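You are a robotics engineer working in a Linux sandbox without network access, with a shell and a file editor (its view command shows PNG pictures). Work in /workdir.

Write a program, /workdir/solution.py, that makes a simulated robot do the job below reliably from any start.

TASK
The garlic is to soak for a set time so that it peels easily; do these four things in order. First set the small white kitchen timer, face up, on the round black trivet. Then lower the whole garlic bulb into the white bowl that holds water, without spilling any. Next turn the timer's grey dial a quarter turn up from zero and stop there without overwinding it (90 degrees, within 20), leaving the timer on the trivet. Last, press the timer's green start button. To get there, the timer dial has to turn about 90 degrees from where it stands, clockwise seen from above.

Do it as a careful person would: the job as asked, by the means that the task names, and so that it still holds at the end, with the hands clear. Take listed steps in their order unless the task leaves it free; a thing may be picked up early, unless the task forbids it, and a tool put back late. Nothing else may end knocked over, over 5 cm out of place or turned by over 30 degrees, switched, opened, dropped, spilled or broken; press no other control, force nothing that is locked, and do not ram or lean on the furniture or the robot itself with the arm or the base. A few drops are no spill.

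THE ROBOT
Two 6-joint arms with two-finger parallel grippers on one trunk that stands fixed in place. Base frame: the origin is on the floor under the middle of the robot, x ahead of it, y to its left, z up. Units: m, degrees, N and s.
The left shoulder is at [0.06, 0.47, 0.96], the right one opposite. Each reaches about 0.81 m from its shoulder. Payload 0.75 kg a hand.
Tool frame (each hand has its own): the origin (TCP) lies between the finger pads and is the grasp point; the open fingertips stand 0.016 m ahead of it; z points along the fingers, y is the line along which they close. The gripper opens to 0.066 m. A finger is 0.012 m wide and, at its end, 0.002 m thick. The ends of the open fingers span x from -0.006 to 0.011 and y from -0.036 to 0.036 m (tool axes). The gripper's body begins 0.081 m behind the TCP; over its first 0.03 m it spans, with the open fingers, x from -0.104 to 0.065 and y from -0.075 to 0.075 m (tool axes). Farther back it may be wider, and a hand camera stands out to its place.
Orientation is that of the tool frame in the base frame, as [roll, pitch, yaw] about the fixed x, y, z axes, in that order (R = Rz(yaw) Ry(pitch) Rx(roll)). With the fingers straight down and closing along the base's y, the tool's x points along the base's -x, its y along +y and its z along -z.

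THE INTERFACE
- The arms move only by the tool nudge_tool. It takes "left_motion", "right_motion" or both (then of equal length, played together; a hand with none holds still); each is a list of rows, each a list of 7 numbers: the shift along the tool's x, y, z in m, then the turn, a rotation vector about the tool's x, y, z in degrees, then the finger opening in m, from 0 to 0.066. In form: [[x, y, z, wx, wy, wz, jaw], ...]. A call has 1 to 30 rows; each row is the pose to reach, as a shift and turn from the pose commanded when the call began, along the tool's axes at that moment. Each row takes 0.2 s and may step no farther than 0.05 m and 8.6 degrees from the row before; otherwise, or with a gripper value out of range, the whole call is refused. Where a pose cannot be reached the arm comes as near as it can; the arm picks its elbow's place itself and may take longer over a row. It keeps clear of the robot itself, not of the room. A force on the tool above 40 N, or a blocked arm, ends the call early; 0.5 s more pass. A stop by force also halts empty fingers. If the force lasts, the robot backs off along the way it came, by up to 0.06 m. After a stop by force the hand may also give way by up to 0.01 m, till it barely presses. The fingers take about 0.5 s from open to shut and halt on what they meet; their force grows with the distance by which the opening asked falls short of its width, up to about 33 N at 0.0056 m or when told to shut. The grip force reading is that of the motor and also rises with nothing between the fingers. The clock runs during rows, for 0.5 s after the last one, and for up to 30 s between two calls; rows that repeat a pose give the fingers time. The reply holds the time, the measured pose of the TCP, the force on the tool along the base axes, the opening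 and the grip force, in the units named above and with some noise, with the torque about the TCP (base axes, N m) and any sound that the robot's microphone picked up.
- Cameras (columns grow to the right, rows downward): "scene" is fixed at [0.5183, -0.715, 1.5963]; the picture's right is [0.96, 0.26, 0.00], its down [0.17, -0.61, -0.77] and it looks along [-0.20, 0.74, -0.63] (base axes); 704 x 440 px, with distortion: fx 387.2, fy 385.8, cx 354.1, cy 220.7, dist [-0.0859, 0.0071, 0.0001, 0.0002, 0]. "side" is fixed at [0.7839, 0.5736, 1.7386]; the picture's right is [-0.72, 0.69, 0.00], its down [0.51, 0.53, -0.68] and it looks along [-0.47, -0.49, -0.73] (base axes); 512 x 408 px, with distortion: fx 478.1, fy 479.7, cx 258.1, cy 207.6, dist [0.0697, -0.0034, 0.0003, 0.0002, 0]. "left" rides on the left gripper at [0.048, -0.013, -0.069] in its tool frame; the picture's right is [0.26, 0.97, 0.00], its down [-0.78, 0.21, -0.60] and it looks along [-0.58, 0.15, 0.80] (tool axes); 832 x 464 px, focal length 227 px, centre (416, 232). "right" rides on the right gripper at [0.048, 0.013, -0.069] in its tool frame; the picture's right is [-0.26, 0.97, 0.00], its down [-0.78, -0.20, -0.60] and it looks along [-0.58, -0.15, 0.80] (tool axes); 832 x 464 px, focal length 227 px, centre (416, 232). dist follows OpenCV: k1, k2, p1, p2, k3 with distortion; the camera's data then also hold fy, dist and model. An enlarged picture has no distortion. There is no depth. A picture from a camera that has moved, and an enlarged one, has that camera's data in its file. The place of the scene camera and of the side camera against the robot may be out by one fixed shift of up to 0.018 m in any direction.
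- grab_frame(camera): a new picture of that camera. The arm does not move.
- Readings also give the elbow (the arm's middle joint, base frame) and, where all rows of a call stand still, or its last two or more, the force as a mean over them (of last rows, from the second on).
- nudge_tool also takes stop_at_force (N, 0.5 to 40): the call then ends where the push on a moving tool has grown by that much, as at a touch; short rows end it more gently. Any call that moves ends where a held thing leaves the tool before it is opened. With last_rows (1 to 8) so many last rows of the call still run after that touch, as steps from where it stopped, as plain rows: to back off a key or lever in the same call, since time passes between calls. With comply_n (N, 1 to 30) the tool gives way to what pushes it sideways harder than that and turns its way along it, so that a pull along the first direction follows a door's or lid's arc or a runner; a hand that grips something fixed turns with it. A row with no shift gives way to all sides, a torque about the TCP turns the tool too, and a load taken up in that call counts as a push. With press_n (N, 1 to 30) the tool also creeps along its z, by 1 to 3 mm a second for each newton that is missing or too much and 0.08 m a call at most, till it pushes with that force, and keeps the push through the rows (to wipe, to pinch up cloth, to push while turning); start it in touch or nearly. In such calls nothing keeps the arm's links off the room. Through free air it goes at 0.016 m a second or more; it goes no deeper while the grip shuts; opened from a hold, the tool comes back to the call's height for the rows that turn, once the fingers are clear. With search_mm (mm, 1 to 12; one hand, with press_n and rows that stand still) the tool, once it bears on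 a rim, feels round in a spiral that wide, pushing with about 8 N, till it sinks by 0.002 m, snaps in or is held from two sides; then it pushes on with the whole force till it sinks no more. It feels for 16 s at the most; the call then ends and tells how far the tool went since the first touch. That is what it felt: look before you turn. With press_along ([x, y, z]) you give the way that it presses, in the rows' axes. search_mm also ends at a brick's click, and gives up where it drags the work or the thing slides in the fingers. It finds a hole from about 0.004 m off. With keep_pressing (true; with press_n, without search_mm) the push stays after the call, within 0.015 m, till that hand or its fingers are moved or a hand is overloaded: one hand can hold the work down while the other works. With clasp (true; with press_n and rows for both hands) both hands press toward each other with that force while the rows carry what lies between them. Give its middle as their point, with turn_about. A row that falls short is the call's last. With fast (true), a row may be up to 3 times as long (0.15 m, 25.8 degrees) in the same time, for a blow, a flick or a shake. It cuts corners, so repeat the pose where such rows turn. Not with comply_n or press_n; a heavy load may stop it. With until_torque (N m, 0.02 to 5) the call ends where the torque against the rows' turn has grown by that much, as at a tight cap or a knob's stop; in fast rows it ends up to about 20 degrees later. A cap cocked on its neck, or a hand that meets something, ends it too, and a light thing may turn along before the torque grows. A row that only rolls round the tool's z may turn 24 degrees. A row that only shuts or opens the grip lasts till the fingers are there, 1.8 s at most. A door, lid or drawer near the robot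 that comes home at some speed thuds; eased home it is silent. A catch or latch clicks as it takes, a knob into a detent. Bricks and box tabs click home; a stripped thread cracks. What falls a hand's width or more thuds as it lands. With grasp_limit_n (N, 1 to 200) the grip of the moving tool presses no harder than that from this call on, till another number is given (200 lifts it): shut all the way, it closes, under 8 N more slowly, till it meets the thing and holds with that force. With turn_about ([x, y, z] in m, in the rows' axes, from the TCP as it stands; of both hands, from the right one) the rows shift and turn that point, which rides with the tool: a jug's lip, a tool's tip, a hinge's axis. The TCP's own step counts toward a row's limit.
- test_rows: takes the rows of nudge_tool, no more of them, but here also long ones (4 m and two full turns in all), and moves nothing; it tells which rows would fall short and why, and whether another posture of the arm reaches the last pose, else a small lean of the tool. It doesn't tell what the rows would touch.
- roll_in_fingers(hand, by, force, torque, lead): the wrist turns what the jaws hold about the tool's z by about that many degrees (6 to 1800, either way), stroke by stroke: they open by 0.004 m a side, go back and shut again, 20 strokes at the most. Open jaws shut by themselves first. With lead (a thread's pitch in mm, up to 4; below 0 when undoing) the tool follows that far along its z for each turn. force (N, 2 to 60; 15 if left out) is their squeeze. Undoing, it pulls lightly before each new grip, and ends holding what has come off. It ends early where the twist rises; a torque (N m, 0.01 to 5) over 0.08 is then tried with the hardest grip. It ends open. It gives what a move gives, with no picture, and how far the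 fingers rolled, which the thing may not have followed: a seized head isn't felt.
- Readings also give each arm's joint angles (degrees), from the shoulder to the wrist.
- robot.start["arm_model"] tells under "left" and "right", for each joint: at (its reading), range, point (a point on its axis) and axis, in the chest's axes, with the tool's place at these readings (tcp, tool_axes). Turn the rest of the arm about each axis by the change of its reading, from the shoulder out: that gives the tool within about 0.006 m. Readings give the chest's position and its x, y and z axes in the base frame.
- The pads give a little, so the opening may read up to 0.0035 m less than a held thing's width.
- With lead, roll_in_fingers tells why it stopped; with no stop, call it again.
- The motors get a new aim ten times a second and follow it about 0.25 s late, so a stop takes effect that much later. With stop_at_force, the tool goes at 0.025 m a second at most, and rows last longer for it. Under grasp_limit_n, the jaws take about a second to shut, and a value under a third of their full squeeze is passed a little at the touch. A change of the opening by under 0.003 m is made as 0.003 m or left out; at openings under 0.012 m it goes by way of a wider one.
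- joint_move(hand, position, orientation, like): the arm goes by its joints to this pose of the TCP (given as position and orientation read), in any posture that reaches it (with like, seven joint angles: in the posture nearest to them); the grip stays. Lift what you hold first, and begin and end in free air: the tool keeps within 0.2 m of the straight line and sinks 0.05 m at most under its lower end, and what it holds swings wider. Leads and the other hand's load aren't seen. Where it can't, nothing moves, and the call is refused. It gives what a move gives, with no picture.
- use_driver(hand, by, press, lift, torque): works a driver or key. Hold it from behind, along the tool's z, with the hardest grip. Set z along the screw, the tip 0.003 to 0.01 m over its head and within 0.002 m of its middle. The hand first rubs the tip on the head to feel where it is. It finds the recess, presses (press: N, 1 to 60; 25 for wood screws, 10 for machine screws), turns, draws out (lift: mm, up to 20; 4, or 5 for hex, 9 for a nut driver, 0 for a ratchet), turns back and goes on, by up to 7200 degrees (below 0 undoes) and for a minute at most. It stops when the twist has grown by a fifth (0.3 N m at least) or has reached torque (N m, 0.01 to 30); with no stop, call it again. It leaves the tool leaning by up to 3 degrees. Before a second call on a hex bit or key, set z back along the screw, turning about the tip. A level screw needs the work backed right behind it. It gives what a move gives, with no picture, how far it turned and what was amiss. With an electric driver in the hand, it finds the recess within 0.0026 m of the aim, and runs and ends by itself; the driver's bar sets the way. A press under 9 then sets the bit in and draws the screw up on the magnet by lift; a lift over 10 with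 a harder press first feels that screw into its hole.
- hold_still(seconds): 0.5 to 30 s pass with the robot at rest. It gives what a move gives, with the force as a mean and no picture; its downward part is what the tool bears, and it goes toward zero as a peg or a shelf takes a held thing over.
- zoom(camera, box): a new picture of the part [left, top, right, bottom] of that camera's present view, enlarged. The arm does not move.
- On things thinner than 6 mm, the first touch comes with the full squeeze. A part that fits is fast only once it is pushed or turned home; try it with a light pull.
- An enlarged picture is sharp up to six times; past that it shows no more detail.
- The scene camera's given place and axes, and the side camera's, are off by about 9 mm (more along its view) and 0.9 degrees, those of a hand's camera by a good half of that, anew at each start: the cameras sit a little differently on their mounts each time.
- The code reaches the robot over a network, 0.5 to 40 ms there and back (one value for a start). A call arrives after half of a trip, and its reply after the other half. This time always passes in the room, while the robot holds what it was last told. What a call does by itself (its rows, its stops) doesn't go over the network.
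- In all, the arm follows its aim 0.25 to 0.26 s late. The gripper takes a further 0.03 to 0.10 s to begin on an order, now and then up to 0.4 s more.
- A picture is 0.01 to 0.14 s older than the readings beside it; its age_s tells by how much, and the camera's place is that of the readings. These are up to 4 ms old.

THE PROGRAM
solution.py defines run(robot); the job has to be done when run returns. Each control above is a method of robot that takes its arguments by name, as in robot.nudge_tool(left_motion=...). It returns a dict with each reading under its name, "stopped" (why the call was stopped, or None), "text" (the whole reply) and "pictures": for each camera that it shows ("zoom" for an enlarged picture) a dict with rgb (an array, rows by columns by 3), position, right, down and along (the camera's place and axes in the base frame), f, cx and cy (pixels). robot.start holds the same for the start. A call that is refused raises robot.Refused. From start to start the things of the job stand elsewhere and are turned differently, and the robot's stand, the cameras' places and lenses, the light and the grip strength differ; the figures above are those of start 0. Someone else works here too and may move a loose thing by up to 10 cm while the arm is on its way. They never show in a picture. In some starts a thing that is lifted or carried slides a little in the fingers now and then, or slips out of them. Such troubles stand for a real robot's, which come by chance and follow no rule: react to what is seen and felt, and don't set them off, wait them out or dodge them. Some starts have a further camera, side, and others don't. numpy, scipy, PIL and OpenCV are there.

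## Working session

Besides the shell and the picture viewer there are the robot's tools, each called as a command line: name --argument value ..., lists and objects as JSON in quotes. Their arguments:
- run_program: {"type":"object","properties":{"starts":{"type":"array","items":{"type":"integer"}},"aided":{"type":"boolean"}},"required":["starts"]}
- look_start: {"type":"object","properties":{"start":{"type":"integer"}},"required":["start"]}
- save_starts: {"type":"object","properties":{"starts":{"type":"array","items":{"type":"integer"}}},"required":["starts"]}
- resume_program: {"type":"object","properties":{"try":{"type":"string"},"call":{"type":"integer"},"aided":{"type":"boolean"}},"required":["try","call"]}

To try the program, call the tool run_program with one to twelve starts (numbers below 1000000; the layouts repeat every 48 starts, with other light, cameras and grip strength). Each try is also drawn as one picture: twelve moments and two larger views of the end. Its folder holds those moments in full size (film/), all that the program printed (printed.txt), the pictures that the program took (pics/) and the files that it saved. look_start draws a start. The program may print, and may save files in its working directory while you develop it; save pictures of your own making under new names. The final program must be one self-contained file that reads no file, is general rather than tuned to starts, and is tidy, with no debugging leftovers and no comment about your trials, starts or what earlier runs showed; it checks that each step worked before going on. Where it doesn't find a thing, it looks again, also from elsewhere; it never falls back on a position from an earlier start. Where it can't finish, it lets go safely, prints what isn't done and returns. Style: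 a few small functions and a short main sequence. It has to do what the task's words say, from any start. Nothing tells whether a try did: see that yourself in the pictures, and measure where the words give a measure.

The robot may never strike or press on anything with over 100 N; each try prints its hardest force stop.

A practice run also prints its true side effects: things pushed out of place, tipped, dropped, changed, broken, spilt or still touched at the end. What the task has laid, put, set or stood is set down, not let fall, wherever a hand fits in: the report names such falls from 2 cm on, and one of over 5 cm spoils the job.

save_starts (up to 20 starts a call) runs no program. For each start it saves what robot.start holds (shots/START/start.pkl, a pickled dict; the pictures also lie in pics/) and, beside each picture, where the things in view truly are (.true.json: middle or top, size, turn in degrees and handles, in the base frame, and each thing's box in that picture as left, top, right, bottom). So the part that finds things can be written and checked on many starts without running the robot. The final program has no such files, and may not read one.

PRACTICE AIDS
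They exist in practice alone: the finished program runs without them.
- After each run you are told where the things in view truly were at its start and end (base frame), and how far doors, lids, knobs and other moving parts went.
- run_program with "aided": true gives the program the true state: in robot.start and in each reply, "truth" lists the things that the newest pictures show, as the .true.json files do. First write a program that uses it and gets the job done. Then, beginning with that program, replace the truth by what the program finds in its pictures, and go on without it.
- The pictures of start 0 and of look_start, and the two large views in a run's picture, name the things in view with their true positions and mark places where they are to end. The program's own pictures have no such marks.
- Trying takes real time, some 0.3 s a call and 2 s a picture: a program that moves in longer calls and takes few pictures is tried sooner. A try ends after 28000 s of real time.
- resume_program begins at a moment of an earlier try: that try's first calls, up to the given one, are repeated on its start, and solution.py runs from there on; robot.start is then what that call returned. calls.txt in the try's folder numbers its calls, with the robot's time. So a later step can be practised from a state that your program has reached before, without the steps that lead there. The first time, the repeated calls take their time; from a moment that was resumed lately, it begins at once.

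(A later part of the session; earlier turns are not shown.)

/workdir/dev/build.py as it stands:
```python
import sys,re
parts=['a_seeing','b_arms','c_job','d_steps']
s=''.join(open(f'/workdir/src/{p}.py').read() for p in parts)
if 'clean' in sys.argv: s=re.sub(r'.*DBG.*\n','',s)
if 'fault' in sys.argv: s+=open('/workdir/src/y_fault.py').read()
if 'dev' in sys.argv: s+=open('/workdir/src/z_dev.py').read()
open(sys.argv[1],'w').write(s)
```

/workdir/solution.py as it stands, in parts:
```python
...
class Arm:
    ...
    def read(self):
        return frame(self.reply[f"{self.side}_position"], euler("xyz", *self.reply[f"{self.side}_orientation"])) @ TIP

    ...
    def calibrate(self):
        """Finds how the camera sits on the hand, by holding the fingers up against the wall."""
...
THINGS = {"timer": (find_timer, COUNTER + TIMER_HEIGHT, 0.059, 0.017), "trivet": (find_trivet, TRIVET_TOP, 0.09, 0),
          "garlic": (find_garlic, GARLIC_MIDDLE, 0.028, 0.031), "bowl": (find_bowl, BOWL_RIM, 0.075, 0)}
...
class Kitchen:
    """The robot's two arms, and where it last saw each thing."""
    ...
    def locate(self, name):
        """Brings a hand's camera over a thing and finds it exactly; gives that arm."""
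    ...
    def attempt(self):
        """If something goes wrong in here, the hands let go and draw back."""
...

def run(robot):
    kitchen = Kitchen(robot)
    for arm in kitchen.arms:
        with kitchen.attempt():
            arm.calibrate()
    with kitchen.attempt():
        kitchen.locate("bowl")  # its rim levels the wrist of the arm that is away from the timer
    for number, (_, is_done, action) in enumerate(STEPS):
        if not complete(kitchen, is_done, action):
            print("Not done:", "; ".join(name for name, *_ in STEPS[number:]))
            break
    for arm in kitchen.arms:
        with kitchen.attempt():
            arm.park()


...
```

```bash
cd /workdir; python3 - <<'E'
def sub(f,a,b,c=1):
    s=open(f).read(); assert a in s,(f,a); open(f,'w').write(s.replace(a,b) if c==0 else s.replace(a,b,c))
A,B,C,D=[f'src/{p}.py' for p in ('a_seeing','b_arms','c_job','d_steps')]
sub(D,'''def run(robot):
    kitchen = Kitchen(robot)
    for arm in kitchen.arms:
        with kitchen.attempt():
            arm.calibrate()
    with kitchen.attempt():
        kitchen.locate("bowl")  # its rim levels the wrist of the arm that is away from the timer
''','''def survey(kitchen):
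    """Calibrates the hands, levels a wrist by the bowl's rim, and looks for what the fixed cameras have missed."""
    for arm in kitchen.arms:
        with kitchen.attempt():
            arm.calibrate()
    for name in ["bowl"] + [name for name in THINGS if name not in kitchen.places]:
        with kitchen.attempt():
            kitchen.locate(name)


def run(robot):
    kitchen = Kitchen(robot)
    survey(kitchen)
''')
E
cp src/y_fault.py src/y_fault_drop.txt; cat > src/y_fault.py <<'E'

_run1 = run
def run(robot):
    robot.start["pictures"].pop("side", None)
    _run1(robot)
E
python3 dev/build.py solution.py dev fault
```

```text
(no output)
```

run_program --starts '[69,73,79,53,52,54]' --aided true

```text
start 69: the program ran to its end; ended at 151 s after 111 calls; force stops 0; side effects: none; picture: runs/021_start69/film.png
truly, at the start (base frame, m): kitchen timer middle [0.495, -0.33, 0.931], turned -58.0 degrees; trivet middle [0.488, -0.073, 0.929], turned -90.0 degrees; garlic bulb middle [0.52, 0.109, 0.946], turned -61.0 degrees; cereal bowl middle [0.45, 0.364, 0.954], turned -27.0 degrees; timer dial middle [0.472, -0.328, 0.948], turned to 0.0 degrees (shut 0.0, open 300.0); timer start button middle [0.489, -0.358, 0.945], slid to -0.0 (shut 0.0, open 0.002); lid middle [0.705, 0.37, 1.187], turned -120.0 degrees; jar lid middle [0.705, 0.525, 1.02], turned -130.0 degrees; sunflower oil bottle middle [0.705, 0.37, 1.056], turned -120.0 degrees
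truly, at the end (base frame, m): kitchen timer middle [0.487, -0.073, 0.949], turned -12.0 degrees; trivet middle [0.486, -0.075, 0.929], turned -90.0 degrees; garlic bulb middle [0.457, 0.362, 0.963], turned -37.0 degrees; cereal bowl middle [0.45, 0.364, 0.954], turned -27.0 degrees; timer dial middle [0.469, -0.088, 0.966], turned to 88.9 degrees (shut 0.0, open 300.0); timer start button middle [0.503, -0.097, 0.963], slid to -0.0 (shut 0.0, open 0.002); lid middle [0.705, 0.37, 1.187], turned -120.0 degrees; jar lid middle [0.705, 0.525, 1.02], turned -130.0 degrees; sunflower oil bottle middle [0.705, 0.37, 1.056], turned -120.0 degrees
truly, parts that move: timer dial turns from 0 (shut) to 300 (open) degrees: 0 at the start, 0 to 89 on the way, 88.9 at the end; timer start button slides from 0 (shut) to 2 (open) mm: -0 at the start, -0 to 2.5 on the way, -0 at the end; kitchen scale tare button slides from 0 (shut) to 2 (open) mm: -0 at the start, -0 to -0 on the way, -0 at the end; left pan cupboard door turns from 0 (shut) to 108 (open) degrees: 0 at the start, 0 to 0 on the way, 0 at the end; top drawer slides from 0 (shut) to 475 (open) mm: 0 at the start, 0 to 0 on the way, 0 at the end; second drawer slides from 0 (shut) to 475 (open) mm: 0 at the start, 0 to 0 on the way, 0 at the end

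start 73: the program ran to its end; ended at 178 s after 125 calls; force stops 0; side effects: none; picture: runs/021_start73/film.png
truly, at the start (base frame, m): kitchen timer middle [0.556, -0.227, 0.931], turned 114.0 degrees; trivet middle [0.471, -0.029, 0.929], turned -171.0 degrees; garlic bulb middle [0.431, 0.117, 0.946], turned -177.0 degrees; cereal bowl middle [0.513, 0.276, 0.954], turned 66.0 degrees; timer dial middle [0.578, -0.232, 0.948], turned to 0.0 degrees (shut 0.0, open 300.0); timer start button middle [0.566, -0.2, 0.945], slid to -0.0 (shut 0.0, open 0.002); lid middle [0.705, 0.37, 1.187], turned -120.0 degrees; jar lid middle [0.705, 0.525, 1.02], turned -130.0 degrees; sunflower oil bottle middle [0.705, 0.37, 1.056], turned -120.0 degrees
truly, at the end (base frame, m): kitchen timer middle [0.466, -0.025, 0.949], turned 177.0 degrees; trivet middle [0.473, -0.028, 0.929], turned -173.0 degrees; garlic bulb middle [0.513, 0.276, 0.963], turned -158.0 degrees; cereal bowl middle [0.513, 0.275, 0.954], turned 66.0 degrees; timer dial middle [0.481, -0.008, 0.966], turned to 87.0 degrees (shut 0.0, open 300.0); timer start button middle [0.446, -0.004, 0.963], slid to -0.0 (shut 0.0, open 0.002); lid middle [0.705, 0.37, 1.187], turned -120.0 degrees; jar lid middle [0.705, 0.525, 1.02], turned -130.0 degrees; sunflower oil bottle middle [0.705, 0.37, 1.056], turned -120.0 degrees
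truly, parts that move: timer dial turns from 0 (shut) to 300 (open) degrees: 0 at the start, 0 to 87 on the way, 87 at the end; timer start button slides from 0 (shut) to 2 (open) mm: -0 at the start, -0 to 2.5 on the way, -0 at the end; kitchen scale tare button slides from 0 (shut) to 2 (open) mm: -0 at the start, -0 to -0 on the way, -0 at the end; left pan cupboard door turns from 0 (shut) to 108 (open) degrees: 0 at the start, 0 to 0 on the way, 0 at the end; top drawer slides from 0 (shut) to 475 (open) mm: 0 at the start, 0 to 0 on the way, 0 at the end
Setback: the timer is not where it was.

start 79: the program ran to its end; ended at 157 s after 113 calls; force stops 0; side effects: none; picture: runs/021_start79/film.png
truly, at the start (base frame, m): kitchen timer middle [0.513, -0.257, 0.931], turned 0.0 degrees; trivet middle [0.518, -0.028, 0.929], turned 5.0 degrees; garlic bulb middle [0.538, 0.134, 0.946], turned 149.0 degrees; cereal bowl middle [0.524, 0.281, 0.954], turned 7.0 degrees; timer dial middle [0.499, -0.275, 0.948], turned to 0.0 degrees (shut 0.0, open 300.0); timer start button middle [0.534, -0.277, 0.945], slid to -0.0 (shut 0.0, open 0.002); lid middle [0.705, 0.37, 1.187], turned -120.0 degrees; jar lid middle [0.705, 0.525, 1.02], turned -130.0 degrees; sunflower oil bottle middle [0.705, 0.37, 1.056], turned -120.0 degrees
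truly, at the end (base frame, m): kitchen timer middle [0.508, -0.039, 0.949], turned -3.0 degrees; trivet middle [0.518, -0.029, 0.929], turned 4.0 degrees; garlic bulb middle [0.533, 0.281, 0.964], turned 118.0 degrees; cereal bowl middle [0.524, 0.281, 0.954], turned 7.0 degrees; timer dial middle [0.493, -0.057, 0.966], turned to 86.3 degrees (shut 0.0, open 300.0); timer start button middle [0.528, -0.061, 0.963], slid to -0.0 (shut 0.0, open 0.002); lid middle [0.705, 0.37, 1.187], turned -120.0 degrees; jar lid middle [0.705, 0.525, 1.02], turned -130.0 degrees; sunflower oil bottle middle [0.705, 0.37, 1.056], turned -120.0 degrees
truly, parts that move: timer dial turns from 0 (shut) to 300 (open) degrees: 0 at the start, 0 to 86.3 on the way, 86.3 at the end; timer start button slides from 0 (shut) to 2 (open) mm: -0 at the start, -0 to 2.5 on the way, -0 at the end; kitchen scale tare button slides from 0 (shut) to 2 (open) mm: -0 at the start, -0 to -0 on the way, -0 at the end; top drawer slides from 0 (shut) to 475 (open) mm: 0 at the start, 0 to 0 on the way, 0 at the end

start 53: the program ran to its end; ended at 179 s after 139 calls; force stops 0; side effects: none; picture: runs/021_start53/film.png
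truly, at the start (base frame, m): kitchen timer middle [0.643, -0.289, 0.931], turned -114.0 degrees; trivet middle [0.64, -0.13, 0.929], turned -90.0 degrees; garlic bulb middle [0.533, 0.014, 0.946], turned 58.0 degrees; cereal bowl middle [0.566, 0.231, 0.954], turned -178.0 degrees; timer dial middle [0.632, -0.269, 0.948], turned to 0.0 degrees (shut 0.0, open 300.0); timer start button middle [0.616, -0.3, 0.945], slid to -0.0 (shut 0.0, open 0.002)
truly, at the end (base frame, m): kitchen timer middle [0.629, -0.139, 0.949], turned -21.0 degrees; trivet middle [0.642, -0.131, 0.929], turned -91.0 degrees; garlic bulb middle [0.574, 0.227, 0.963], turned 77.0 degrees; cereal bowl middle [0.564, 0.231, 0.954], turned -178.0 degrees; timer dial middle [0.61, -0.151, 0.966], turned to 89.8 degrees (shut 0.0, open 300.0); timer start button middle [0.642, -0.165, 0.963], slid to -0.0 (shut 0.0, open 0.002)
truly, parts that move: timer dial turns from 0 (shut) to 300 (open) degrees: 0 at the start, 0 to 90 on the way, 89.8 at the end; timer start button slides from 0 (shut) to 2 (open) mm: -0 at the start, -0 to 2.5 on the way, -0 at the end

start 52: the program ran to its end; ended at 156 s after 119 calls; force stops 0; side effects: spilled 98 ml or g; spilled 98 ml, and the words allow no drop; something was spilt; picture: runs/021_start52/film.png
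truly, at the start (base frame, m): kitchen timer middle [0.494, -0.347, 0.931], turned -124.0 degrees; trivet middle [0.505, -0.173, 0.929], turned 84.0 degrees; garlic bulb middle [0.648, 0.087, 0.946], turned -173.0 degrees; cereal bowl middle [0.507, 0.318, 0.954], turned -40.0 degrees; timer dial middle [0.487, -0.325, 0.948], turned to 0.0 degrees (shut 0.0, open 300.0); timer start button middle [0.466, -0.353, 0.945], slid to -0.0 (shut 0.0, open 0.002)
truly, at the end (base frame, m): kitchen timer middle [0.505, -0.171, 0.949], turned -31.0 degrees; trivet middle [0.505, -0.173, 0.929], turned 84.0 degrees; garlic bulb middle [0.496, 0.311, 0.955], turned -158.0 degrees; cereal bowl middle [0.508, 0.319, 0.954], turned -41.0 degrees; timer dial middle [0.483, -0.18, 0.966], turned to 88.7 degrees (shut 0.0, open 300.0); timer start button middle [0.512, -0.199, 0.963], slid to -0.0 (shut 0.0, open 0.002)
truly, parts that move: timer dial turns from 0 (shut) to 300 (open) degrees: 0 at the start, 0 to 88.7 on the way, 88.7 at the end; timer start button slides from 0 (shut) to 2 (open) mm: -0 at the start, -0 to 2.5 on the way, -0 at the end; kitchen scale tare button slides from 0 (shut) to 2 (open) mm: -0 at the start, -0 to -0 on the way, -0 at the end; top drawer slides from 0 (shut) to 475 (open) mm: 0 at the start, 0 to 0 on the way, 0 at the end; second drawer slides from 0 (shut) to 475 (open) mm: 0 at the start, 0 to 0 on the way, 0 at the end

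start 54: the program ran to its end; ended at 174 s after 128 calls; force stops 0; side effects: none; picture: runs/021_start54/film.png
truly, at the start (base frame, m): kitchen timer middle [0.637, -0.287, 0.931], turned 168.0 degrees; trivet middle [0.563, -0.044, 0.929], turned 67.0 degrees; garlic bulb middle [0.518, 0.117, 0.946], turned 2.0 degrees; cereal bowl middle [0.623, 0.284, 0.954], turned 18.0 degrees; timer dial middle [0.654, -0.272, 0.948], turned to 0.0 degrees (shut 0.0, open 300.0); timer start button middle [0.621, -0.263, 0.945], slid to -0.0 (shut 0.0, open 0.002)
truly, at the end (base frame, m): kitchen timer middle [0.551, -0.059, 0.949], turned 87.0 degrees; trivet middle [0.563, -0.045, 0.929], turned 67.0 degrees; garlic bulb middle [0.638, 0.292, 0.963], turned -8.0 degrees; cereal bowl middle [0.62, 0.284, 0.954], turned 18.0 degrees; timer dial middle [0.568, -0.073, 0.966], turned to 88.7 degrees (shut 0.0, open 300.0); timer start button middle [0.572, -0.039, 0.963], slid to -0.0 (shut 0.0, open 0.002)
truly, parts that move: timer dial turns from 0 (shut) to 300 (open) degrees: 0 at the start, 0 to 88.7 on the way, 88.7 at the end; timer start button slides from 0 (shut) to 2 (open) mm: -0 at the start, -0 to 2.5 on the way, -0 at the end; kitchen scale tare button slides from 0 (shut) to 2 (open) mm: -0 at the start, -0 to -0 on the way, -0 at the end; left pan cupboard door turns from 0 (shut) to 108 (open) degrees: 0 at the start, 0 to 0 on the way, 0 at the end; top drawer slides from 0 (shut) to 475 (open) mm: 0 at the start, 0 to 0 on the way, 0 at the end
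Setback: stopped in row 9 (right hand): the held thing left the tool; the commanded pose is now the measured o
```

```bash
cd /workdir; python3 dev/sum.py 021 | cut -c1-300; sed -n '/look garlic/,/holds/p' runs/021_start52/trace.txt | cut -c1-150; head -16 runs/021_start52/trace.txt | cut -c1-150; ls runs/021_start52 runs/021_start52/film
```

```text
021_start52 Fmax32 D-0.5/0.0@-128 g6(r-53 ln16) D0.7/0.2@-30 g54(l0 ln52) H0.12 D1.5/0.2@-30 g6(r25 ln16) D88.8/88.7@-32 D87.2/88.7@-33 g0(r15 ln20) click1
021_start53 Fmax30 D-0.6/0.0@-116 g6(r-43 ln52) D-1.9/0.3@-19 g55(l-0 ln52) H0.13 D-1.5/0.3@-19 g6(r40 ln56) D66.5/66.6@-21 g6(r-28 ln56) D90.2/89.8@-20 D90.4/89.8@-21 g0(r30 ln56) click1
021_start54 Fmax30 D-2.6/0.0@167 g6(r60 ln56) [ held thing left the tool.] D0.5/0.2@150 g6(r36 ln56) D0.4/0.0@89 g55(l-0 ln24) H0.15 D1.3/0.0@89 g29(r49 ln55) D86.7/88.7@88 D86.9/88.7@88 g0(r-31 ln56) click1
021_start69 Fmax25 D1.3/0.0@-59 g6(r12 ln32) D-2.3/1.0@-11 g53(l0 ln32) H0.15 D0.8/1.0@-12 g6(r35 ln36) D88.7/88.9@-12 D88.1/88.9@-12 g0(r15 ln32) click1
021_start73 Fmax27 D0.5/0.0@110 MISStim23 [the timer is not where it was.] D-1.5/-0.0@113 g6(r-1 ln48) D-2.8/0.3@-180 g54(l-0 ln16) H0.15 D2.5/0.3@-180 g6(r40 ln52) D87.1/87.0@176 D88.0/87.0@176 g0(l0 ln36) click1
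021_start79 Fmax24 D1.6/0.0@1 g6(r64 ln48) D1.5/1.9@0 g54(l44 ln52) H0.14 D0.7/1.9@0 g6(r46 ln48) D86.3/86.3@-4 D86.4/86.3@-4 g0(r31 ln44) click1
 45 l look garlic off 24.9 [645  90 939] tilt 0.0 true-err [-2.5  2.8]  [[1.0, 0.93]]
 46 l move [633  98 981] sw0 ln52 err [ 0.3 -0.2  2.8] 0.5 F [-16.  13.  -0.] gap 66.0 s0.539 
 47 l look garlic off 0.8 [646  89 939] tilt 0.0 true-err [-2.4  1.9]  [[1.0, 0.9]]
 48 l move [645  89 951] sw0 ln52 err [ 0.  -0.2  0. ] 0.2 F [-19.  11.   1.] gap 66.0 s0.546 
 49 l look garlic off 0.3 [646  89 938] tilt 0.0 true-err [-2.2  1.7]  [[1.0, 0.8]]
 50 l grip 66 -> 66.0 0.0N
 51 l move [651  86 937] sw0 ln52 err [0.1 2.3 0.9] 0.1 F [-19.  11.   1.] gap 66.0 s0.549 
 52 l move [653  84 931] sw0 ln52 err [1.7 1.9 0.6] 0.5 F [-18.  13.   1.] gap 66.0 s0.551 
 53 l move [653  84 931] sw0 ln52 err [ 0.3 -2.2  2.1] 0.5 F [ 0. -1.  5.] gap 66.0 s0.551 
 54 l move [653  84 931] sw0 ln52 err [-1.7  1.2 -4.8] 0.5 F [ 4. -2.  3.] gap 66.0 s0.549 
 55 l move [653  84 931] sw0 ln52 err [-2.1  0.9 -3.2] 1.2 F [-16.  10.   0.] gap 66.0 s0.551 
 56 l grip 0 -> 54.5 15.9N
 57 l move [ 652   86 1017] sw-0 ln51 err [-0.3 -2.2 -3.7] 0.5 F [ 2. -2. -9.] gap 54.5 s0.574 
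 58 l move [ 516  316 1017] sw0 ln18 err [-0.3 -2.   5.5] 0.7 F [19. -7.  2.] gap 54.5 s0.497 
 59 l look bowl off 1.5 [508 318 989] tilt 0.1 true-err [ 0.6 -0.2] wr [ 0.7 -0.3  0.2] [[0.33, 1.0]]
 60 l move [ 516  315 1004] sw0 ln18 err [ 3.4 -0.2  3.6] 0.9 F [ 1. -0.  6.] gap 54.5 s0.491 
 61 l move [ 516  315 1004] sw0 ln18 err [-0.6  0.7 -1.9] 0.2 F [ 0. -0.  4.] gap 54.1 s0.488 
 62 l move [516 315 953] sw0 ln18 err [-0.3 -0.5  2.5] 0.5 F [2. 0. 6.] gap 54.5 s0.464 
 63 l move [516 315 943] sw0 ln18 err [-0.9 -0.1 -1.9] 0.6 F [-4.  3.  6.] gap 54.5 s0.461 2
 64 l move [516 315 939] sw0 ln18 err [-0.5  0.3 -1.9] 0.4 F [-3.  2.  7.] gap 54.1 s0.459 2
 65 l move [516 315 935] sw0 ln18 err [-0.3  0.8 -1. ] 0.5 F [-4. -0.  8.] gap 53.5 s0.458 2
 66 l move [516 315 931] sw0 ln18 err [ 1.   1.  -1.2] 0.3 F [-3.  1.  9.] gap 52.8 s0.457 2
 67 l move [517 316 930] sw0 ln18 err [-0.  -0.   0.1] 0.1 F [-3. -1.  7.] gap 52.8 s0.457 0
 68 l grip 66 -> 64.0 0.0N
 69 l move [ 506  319 1005] sw0 ln18 err [-0.8  1.1 -4.1] 0.8 F [ 3. -1. -7.] gap 65.7 s0.480 
 70 l move [ 470  331 1128] sw0 ln16 err [-2.4  0.3  5.9] 0.4 F [-3.  1. -9.] gap 65.7 s0.535 
 71 l look bowl off 2.5 [508 320 990] tilt 0.1 true-err [0.1 1.3] wr [ 0.7 -0.3  0.2] [[1.0, 1.0]]
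    holds True [0.12099999934434891]
spot timer [ 524 -358  942] tilt 0.0 yaw -123 true-err [ 30.2 -11. ] 0.9
spot trivet [ 530 -182  938] tilt 0.0 true-err [25. -9.]
spot garlic [669  83 940] tilt 0.0 true-err [21.4 -3.7]
spot bowl [519 310 988] tilt 0.0 true-err [12.1 -8. ]
  1 l move [ 390  470 1310] sw0 ln65 err [ 4.2  0.4 -5.4] 0.9 F [ 8. -1. 12.] gap 66.0 s0.464 
  3 l move [ 300  470 1180] sw0 ln-0 err [-1.9 -0.1 -0.4] 0.2 F [0. 1. 4.] gap 66.0 s0.498 
  4 r move [ 390 -470 1310] sw0 ln65 err [ 7.3 -2.2 -7.8] 1.2 F [ 7.  1. 14.] gap 66.0 s0.464 
  6 r move [ 300 -470 1180] sw0 ln-0 err [ 0.  -1.3  0.8] 0.4 F [2. 0. 6.] gap 66.0 s0.501 
  7 l move [ 472  326 1124] sw0 ln20 err [0.5 0.3 0.6] 0.4 F [-14.   4.  -9.] gap 66.0 s0.520 
  8 l look bowl off 14.7 [508 319 990] tilt 0.0 true-err [0.6 0.9] wr [ 0.7 -0.2  0.2] [[0.83, 1.0]]
  9 l move [ 300  470 1180] sw0 ln-0 err [-1.3  0.9  2.3] 0.7 F [12. -0.  9.] gap 66.0 s0.500 
 10 r move [ 490 -366 1066] sw0 ln16 err [-2.4  3.6  2.1] 0.2 F [-13.  -4.  -6.] gap 66.0 s0.498 
 11 r look timer off 34.0 [ 495 -350  941] tilt 0.1 yaw -128 true-err [ 0.9 -2.8] -3.7 wr [ 0.3 -1.9  0.1] []
 12 r move [ 461 -359 1065] sw0 ln16 err [-1.7  1.1  4.1] 1.1 F [17.  3.  7.] gap 66.0 s0.482 
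 13 r look timer off 1.9 [ 494 -352  940] tilt 0.1 yaw -128 true-err [ 0.5 -4.6] -3.7 wr [ 0.2 -2.   0.1] []
 14 r look timer off 0.3 [ 495 -352  940] tilt 0.1 yaw -128 true-err [ 0.7 -4.6] -3.7 wr [ 0.2 -1.9  0.1] []
runs/021_start52:
calls.txt
film
film.png
log.pkl
pics
printed.txt
solution.py
trace.txt

runs/021_start52/film:
00_0s.png
01_13s.png
02_24s.png
03_36s.png
04_49s.png
05_62s.png
06_82s.png
07_93s.png
08_105s.png
09_124s.png
10_142s.png
11_156s.png
```

View /workdir/runs/021_start52/film.png

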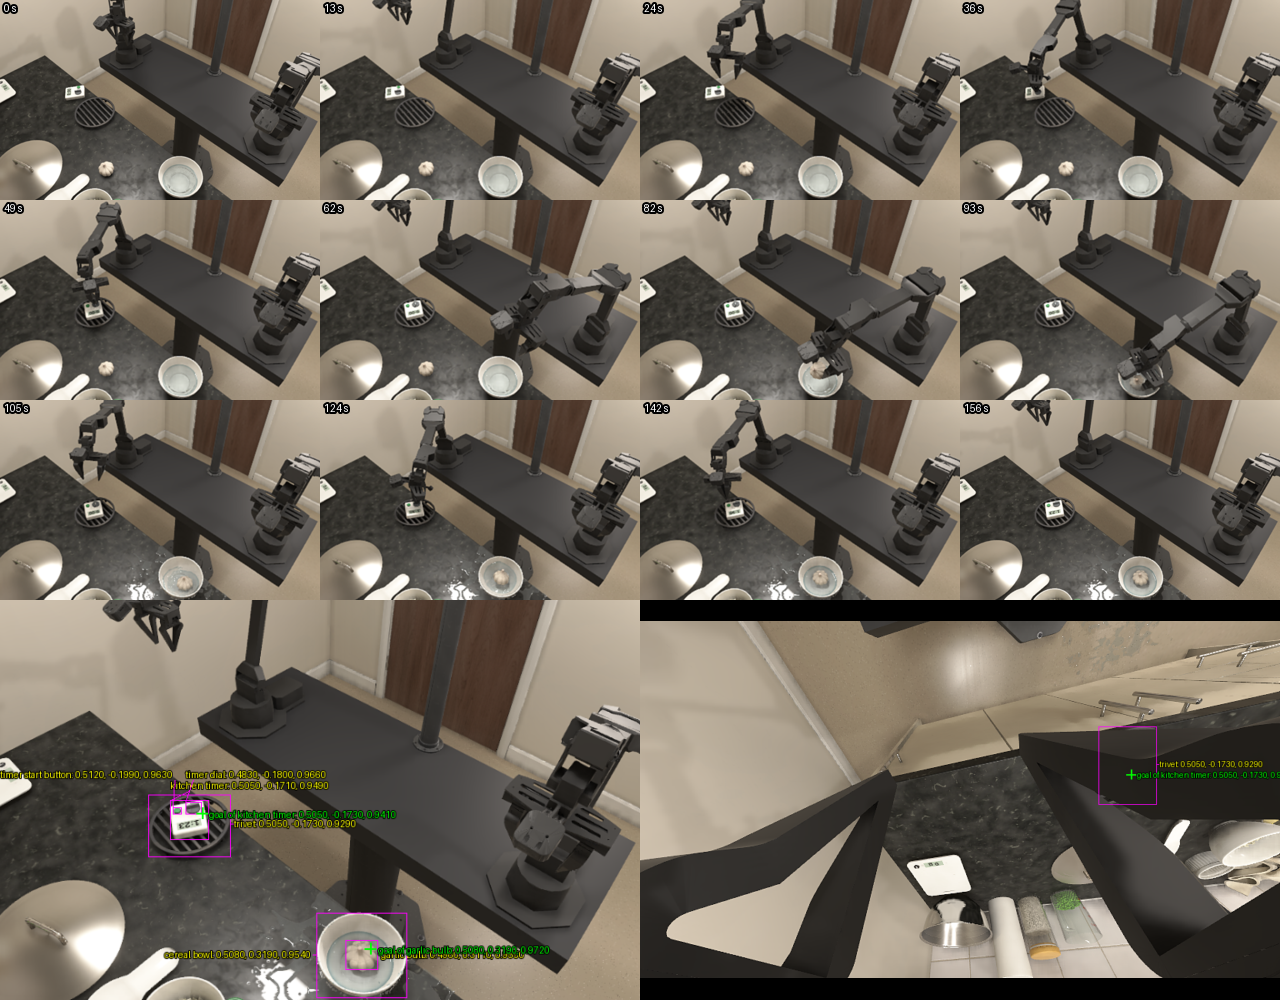

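```bash
cd /workdir && wc -l src/*.py && cat src/b_arms.py src/c_job.py
```

```text
  356 src/a_seeing.py
  246 src/b_arms.py
  142 src/c_job.py
  213 src/d_steps.py
    5 src/y_fault.py
   66 src/z_dev.py
 1028 total


# ---------------------------------------------------------------- moving

UPPER_ARM, ELBOW_OFFSET, FOREARM, HAND, LONGEST_SPAN = 0.3059, 11.31, 0.3, 0.2, 0.597
FRICTION = np.array([0.17, 0.95, 0.45, 0.15, 0.3, 0.2])  # how far each joint trails its command
STIFFNESS = np.radians([130, 160, 170, 40, 55, 10])  # N m per degree
DOWN = np.diag([-1.0, 1, -1])
OPEN = 0.066


def hand_pose(tips, heading, lean, roll=0):
    """The fingers point down, leaning towards the heading, and close across it."""
    return frame(tips, euler("ZYX", heading, -lean, roll) @ DOWN)


def backed(pose, distance):
    return pose @ frame((0, 0, -distance))


def raised(pose, height):
    return frame(height * UP) @ pose


def withdrawn(pose, distance):
    """The pose moved away from the work, halfway between straight up and back along the fingers."""
    return raised(backed(pose, distance / 2), distance / 2)


def gap_between(a, b):
    """The shift and the turn from one pose to another, along the first one's axes."""
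    step = np.linalg.inv(a) @ b
    return step[:3, 3], Rotation.from_matrix(step[:3, :3]).as_rotvec(degrees=True)


class Arm:
    """An arm that makes up for the friction and sag of its joints and for the errors of its readings."""

    def __init__(self, robot, side):
        self.robot, self.side, self.reply, self.jaw, self.clicked = robot, side, robot.start, OPEN, False
        self.shoulder = np.array([0.06, 0.47 if side == "left" else -0.47, 0.96])
        self.home = hand_pose(self.shoulder + (0.24, 0, 0.22), 0, 0)
        self.mount, self.wrist_error, self.plumb_lines = np.eye(4), np.zeros(3), []
        self.way, self.sag, self.friction = np.zeros(6), np.zeros(6), FRICTION
        self.command = self.tcp(self.led(self.joints(self.read)))

    @property
    def read(self):
        return frame(self.reply[f"{self.side}_position"], euler("xyz", *self.reply[f"{self.side}_orientation"])) @ TIP

    @property
    def pose(self):
        return self.skewed(self.read, self.wrist_error)

    @property
    def gap(self):
        return self.reply[f"{self.side}_finger_gap"]

    @property
    def holding(self):
        return self.jaw == 0 and self.gap > 0.002

    @property
    def parked(self):
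        return apart(self.pose, self.home) < 0.03 and self.pose[2, 3] > self.home[2, 3] - 0.03

    def wrist(self, pose):
        return put(pose, -TIP[:3, 3] - HAND * UP) - self.shoulder

    def tcp(self, joints):
        upper, fore = (euler("ZY", joints[0], joints[1] + bend) for bend in (ELBOW_OFFSET, joints[2]))
        turn = fore @ euler("ZYZ", *joints[3:])
        return frame(self.shoulder + (UPPER_ARM * upper + FOREARM * fore + HAND * turn)[:, 2], turn)

    def joints(self, pose):
        wrist = self.wrist(pose)
        span = min(np.linalg.norm(wrist), LONGEST_SPAN + 0.004)
        slope = np.degrees(np.arctan2(np.hypot(*wrist[:2]), wrist[2]))
        upper, fore = (np.degrees(np.arccos((a * a + span * span - b * b) / (2 * a * span)))
                       for a, b in ((UPPER_ARM, FOREARM), (FOREARM, UPPER_ARM)))
        twist = Rotation.from_matrix(euler("ZY", bearing(wrist), slope + fore).T @ pose[:3, :3])
        return np.array([bearing(wrist), slope - upper - ELBOW_OFFSET, upper + fore + ELBOW_OFFSET,
                         *twist.as_euler("ZYZ", degrees=True)])

    def skewed(self, read, wrist_error):
        return frame(read[:3, 3], self.tcp(self.joints(read) + np.r_[0, 0, 0, wrist_error])[:3, :3])

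    def as_read(self, pose):
        read = pose
        for _ in range(2):
            read = pose @ np.linalg.inv(self.skewed(read, self.wrist_error)) @ read
        return read

    def reaches(self, pose):
        """Whether the pose is in the joints' ranges, and the hand can swing there with the wrist staying bent."""
        if not 0.25 < np.linalg.norm(self.wrist(pose)) < LONGEST_SPAN + 0.01:
            return False
        read = self.as_read(pose)
        *_, bend, roll = abs(self.joints(read))
        *_, twist, least_bend, _ = abs(self.joints(hand_pose(read[:3, 3], self.outwards(read[:3, 3]), tilt(-read))))
        return np.linalg.norm(self.wrist(read)) < LONGEST_SPAN and bend < 120 and roll < 160 and least_bend > 10 > twist

    def outwards(self, point):
        return bearing(point - self.shoulder)

    def led(self, joints):
        """The command that takes the joints there, given the way each one is turning."""
        reach = np.hypot(*(self.tcp(joints) @ frame(-HAND * UP))[:2, 3] - self.shoulder[:2])
        load = np.array([0, reach - 0.33, 0, 0, 0, 0])
        return joints + self.sag - 4.2 * load + self.way * (self.friction + 1.6 * load)

    def pushing(self, joints, force):
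        """How far beyond the joints the command has to lie for the hand to press straight down."""
        rise = np.array([(self.tcp(joints + step) - self.tcp(joints)) @ TIP for step in 0.01 * np.eye(6)])[:, 2, 3]
        return -force * rise / np.radians(0.01) / STIFFNESS

    def path(self, goal, pace):
        """Joint angles along a straight line, with the heading swinging through the outward direction."""
        ends = []
        for pose in (self.pose, goal):
            heading, lean, roll = Rotation.from_matrix(pose[:3, :3] @ DOWN).as_euler("ZYX", degrees=True)
            outwards = self.outwards(pose[:3, 3])
            ends.append(np.array([*pose[:3, 3], outwards + wrap(heading - outwards), -lean, roll]))
        change = ends[1] - ends[0]
        count = int(max(np.linalg.norm(change[:3]), np.linalg.norm(change[3:]) / 200) / pace) + 1
        return [self.joints(self.as_read(hand_pose(spot[:3], *spot[3:]))) for spot in np.linspace(*ends, count + 1)[1:]]

    def send(self, commands, **options):
        """Plays commanded poses of the TCP as rows, split into as many steps and calls as the limits ask for."""
        rows = []
        for last, command in zip([self.command, *commands], commands):
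            shift, turn = gap_between(last, command)
            count = int(max(np.linalg.norm(shift) / 0.045, np.linalg.norm(turn) / 7.5)) + 1
            rows += [last @ frame(share * shift, Rotation.from_rotvec(share * turn, degrees=True).as_matrix())
                     for share in np.arange(1, count + 1) / count]
        for batch in (rows[first:first + 30] for first in range(0, len(rows), 30)):
            motion = [np.r_[(*gap_between(self.command, row), self.jaw)].tolist() for row in batch]
            self.reply = self.robot.nudge_tool(**{f"{self.side}_motion": motion}, **options)
            self.clicked |= "click" in self.reply["text"]
            if self.reply["stopped"]:
                self.command = self.tcp(self.joints(self.read))
                raise Setback(self.reply["stopped"])
            if "out of reach" in self.reply["text"]:
                self.command = self.tcp(self.led(self.joints(self.read)))
                raise Setback(f"the {self.side} arm can't get there")
            self.command = batch[-1]

    def move(self, goal, pace=0.025, push=None):
        """One straight move of `pace` a row. With a push it bears on something; else its shortfall is learnt."""
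        commands, anchor, held = [], self.joints(self.read), self.holding
        for joints in self.path(goal, pace):
            turning = abs(joints - anchor) > 0.06
            self.way = np.where(turning, np.sign(joints - anchor), self.way)
            anchor = np.where(turning, joints, anchor)
            commands.append(self.tcp(self.led(joints) + (self.pushing(joints, push) if push else 0)))
        self.send(commands + commands[-1:])
        if held and not self.holding:
            raise Setback(f"the {self.side} hand has lost its hold")
        if push is None:
            miss = np.clip(joints - self.joints(self.read), -1.5, 1.5)
            self.sag = self.sag + 0.75 * miss
            self.friction = np.clip(self.friction + 0.25 * self.way * miss, 0, 2.5 * FRICTION)

    def settle(self, goal, pace=0.025, within=0.002):
        for _ in range(4):
            self.move(goal, pace)
            shift, turn = map(np.linalg.norm, gap_between(self.pose, goal))
            if shift < within and turn < 1:
                return
        if shift > within + 0.004:
            raise Setback(f"the {self.side} hand stays {shift:.3f} m short of its goal")

    def grip(self, jaw, **options):
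        self.jaw = jaw
        self.send([self.command] * 3, **options)

    def grasp(self, width, tolerance, force):
        self.grip(0, grasp_limit_n=force)
        if abs(self.gap - width) > tolerance:
            raise Setback(f"the fingers have shut to {self.gap:.3f} m instead of {width} m")

    @contextmanager
    def lifting(self, height):
        """Lifts what the hand holds to this height of the tips, and puts it back if carrying it goes wrong."""
        pick = self.pose
        try:
            self.move(raised(pick, height - pick[2, 3]), pace=0.012)
            yield
        except Setback:
            if self.holding:
                for pose in (self.pose, pick):
                    self.move(raised(pose, height - pose[2, 3]), pace=0.015)
                self.lower(pick)
            raise

    def lower(self, goal):
        """Goes down gently until the hand no longer follows, as what it holds is borne."""
        self.move(raised(goal, 0.012), pace=0.007)
        for height in (0.002, -0.002, -0.006, -0.01):
            self.move(raised(goal, height), pace=0.004, push=2)
            if self.pose[2, 3] > goal[2, 3] + height:
                return

    def let_go(self):
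        """Eases off, opens only as far as is needed, and draws back before it opens fully."""
        if self.holding:
            self.move(self.pose, push=0)
            self.grip(min(self.gap + 0.018, OPEN))
        if self.pose[2, 3] < BOWL_RIM + 0.03:
            self.move(withdrawn(self.pose, 0.075), pace=0.012)
        if self.jaw < OPEN:
            self.grip(OPEN)

    def park(self):
        if not self.parked:
            self.move(self.home, pace=0.035)

    def view(self, box=None, hidden=()):
        """What the hand's camera sees now, or a part of that enlarged."""
        picture = photo(self.robot, self.side, box)
        camera = self.pose @ self.mount @ np.linalg.inv(self.read) @ camera_pose(picture)
        self.last_view = View(picture, camera, [put(self.pose, finger) for finger in fingers(self.gap)] + list(hidden))
        return self.last_view

    def calibrate(self):
        """Finds how the camera sits on the hand, by holding the fingers up against the wall."""
        for heading, lean in ((0, 65), (-25, 65), (25, 65), (0, 80)):
            self.move(hand_pose(self.shoulder + (0.33, 0, 0.35), heading, lean), pace=0.035)
            seen = find_fingers(View(photo(self.robot, self.side)), self.read, self.gap)
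            if seen is not None:
                self.mount = np.linalg.inv(seen) @ self.read
                break
        self.park()

    def level_by(self, thing):
        """Learns the wrist's errors from a thing that lies level, and gives the thing's corrected pose."""
        in_hand = np.linalg.inv(self.pose) @ thing
        if tilt(thing) < (4 if self.plumb_lines else 10):
            self.plumb_lines.append((self.read, in_hand[:3, 2]))

            def misfit(error):
                leans = [(self.skewed(read, error)[:3, :3] @ up)[:2] for read, up in self.plumb_lines[-6:]]
                return np.append(np.degrees(leans), error / 5)

            self.wrist_error = least_squares(misfit, self.wrist_error, loss="soft_l1").x
        return self.pose @ in_hand


# ---------------------------------------------------------------- finding and approaching

# For each thing: its finder, the height of its frame, and the radius and top that the hands keep clear of.
THINGS = {"timer": (find_timer, COUNTER + TIMER_HEIGHT, 0.059, 0.017), "trivet": (find_trivet, TRIVET_TOP, 0.09, 0),
          "garlic": (find_garlic, GARLIC_MIDDLE, 0.028, 0.031), "bowl": (find_bowl, BOWL_RIM, 0.075, 0)}
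BODY = np.vstack([grid(np.linspace(-0.108, 0.062, 7), np.linspace(-0.075, 0.075, 7), -0.097).reshape(-1, 3),
                  grid(np.array([-0.02, 0.02]), np.array([-0.06, 0.06]), -0.05).reshape(-1, 3), [(0.058, 0, -0.08)]])
LEANS, SWINGS = range(0, 61, 4), range(-90, 91, 15)
STAND_OFF = 0.06


def awkwardness(arm, poses):
    """How far these poses are from an upright hand that faces outwards on a bent arm."""
    leans = [tilt(-pose) for pose in poses]
    swings = [wrap(bearing(pose[:3, 1]) - 90 - arm.outwards(pose[:3, 3])) for pose in poses]
    span = max(np.linalg.norm(arm.wrist(pose)) for pose in poses)
    return np.mean(leans) + np.mean(np.square(swings)) / 400 + 1200 * max(span - 0.535, 0)


class Kitchen:
    """The robot's two arms, and where it last saw each thing."""

    def __init__(self, robot):
        self.robot, self.places, self.wound, self.started = robot, {}, 0, False
        self.chosen, self.shunned = [], []
        self.arms = [Arm(robot, side) for side in ("left", "right")]
        self.cameras = [camera for camera in ("scene", "side") if camera in robot.start["pictures"]]
        for name in THINGS:
            for camera in self.cameras:
                if name not in self.places:
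                    self.spot(View(robot.start["pictures"][camera]), name)

    def spot(self, view, name):
        """Looks for a thing from afar, where its height tells its distance better than its size does."""
        finder, height = THINGS[name][:2]
        pose = finder(view)
        if pose is not None:
            self.places[name] = level(view.at_height(view.pixels(pose[:3, 3]), height), bearing(pose[:3, 0]))
        return pose is not None

    def search(self, name):
        """Notes one likely place after another: the last known, then from the fixed cameras, then from above."""
        yield name in self.places
        for arm in self.arms:
            arm.park()
        for camera in self.cameras:
            yield self.spot(View(photo(self.robot, camera)), name)
        for arm in self.arms:
            for heading in -np.sign(arm.shoulder[1]) * np.array([45, 20, -5]):
                lookout = level(arm.shoulder, heading) @ hand_pose((0.37, 0, 0.26), 0, 8)
                self.take(arm).move(lookout)
                yield self.spot(arm.view(), name)

    def look(self, arm, name, view=None):
        """Looks for a thing near its last place with a hand's camera; gives how far off that place it is."""
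        before = self.places[name]
        pose = THINGS[name][0](view or arm.view(), before)
        if pose is None:
            return np.inf
        self.places[name] = arm.level_by(pose) if name in ("timer", "bowl") else pose
        return apart(pose, before)

    def confirm(self, arm, name, tolerance, view=None):
        if self.look(arm, name, view) > tolerance:
            raise Setback(f"the {name} is not where it was")

    def viewpoints(self, name):
        place = self.places[name][:3, 3]
        for arm, swing, lean in product(self.arms, (0, -20, 20), LEANS[4:]):
            pointing = hand_pose(place, arm.outwards(place) + swing, lean)
            yield arm, [backed(pointing, 0.07 + THINGS[name][2])], 6 * arm.parked

    def locate(self, name):
        """Brings a hand's camera over a thing and finds it exactly; gives that arm."""
        for _ in filter(None, self.search(name)):
            for _ in range(3):
                arm, (viewpoint,) = self.choose(self.viewpoints(name))
                self.take(arm).move(viewpoint)
                off = self.look(arm, name)
                if off < 0.025:
                    return arm
                if off == np.inf:
                    self.shunned += self.chosen
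                    break
        self.places.pop(name, None)
        raise Setback(f"the {name} can't be found")

    def clear(self, pose, handled):
        """Whether the gripper's body keeps off the counter and off the things that it isn't handling."""
        body = put(pose, BODY)
        for name in self.places.keys() - {handled}:
            radius, top = THINGS[name][2:]
            offset = body - self.places[name][:3, 3]
            if ((np.linalg.norm(offset[:, :2], axis=1) < radius + 0.015) & (offset[:, 2] < top + 0.005)).any():
                return False
        return body[:, 2].min() > COUNTER + 0.015

    def choose(self, plans, handled=None):
        """The best feasible plan, each an arm, its poses and an added cost. Plans like failed ones are shunned."""
        def cost(plan):
            arm, poses, added = plan
            alike = sum((poses[0][:3, :3] * turn).sum() > 2.97 for turn in self.shunned)
            return awkwardness(arm, poses) + added + 8 * alike

        for arm, poses, _ in sorted(plans, key=cost):
            if all(arm.reaches(pose) and self.clear(pose, handled) for pose in poses):
                self.chosen = [poses[0][:3, :3]]
                return arm, poses
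        raise Setback("no hand can reach there")

    def take(self, arm):
        """Gets the other arm out of this one's way."""
        for other in self.arms:
            if other is not arm:
                other.park()
        return arm

    def approach(self, arm, name, goal, jaw):
        """Homes in on a pose that goes with a thing, looking at the thing on the way."""
        on_thing = np.linalg.inv(self.places[name]) @ goal
        for distance, tolerance in ((STAND_OFF, 0.025), (0.024, 0.006)):
            self.take(arm).move(withdrawn(self.places[name] @ on_thing, distance))
            self.confirm(arm, name, tolerance)
        arm.grip(jaw)
        arm.move(withdrawn(self.places[name] @ on_thing, 0.007), pace=0.008)
        arm.settle(self.places[name] @ on_thing, pace=0.004)
        if name == "timer":  # the garlic's outline is lost in the hand's shadow by now
            self.confirm(arm, name, 0.005)

    @contextmanager
    def attempt(self):
        """If something goes wrong in here, the hands let go and draw back."""
        try:
            yield
        except (Setback, self.robot.Refused) as setback:
            print(f"Setback: {setback}.")
            self.shunned += self.chosen
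            for arm in self.arms:
                with suppress(Setback, self.robot.Refused):
                    arm.let_go()
```

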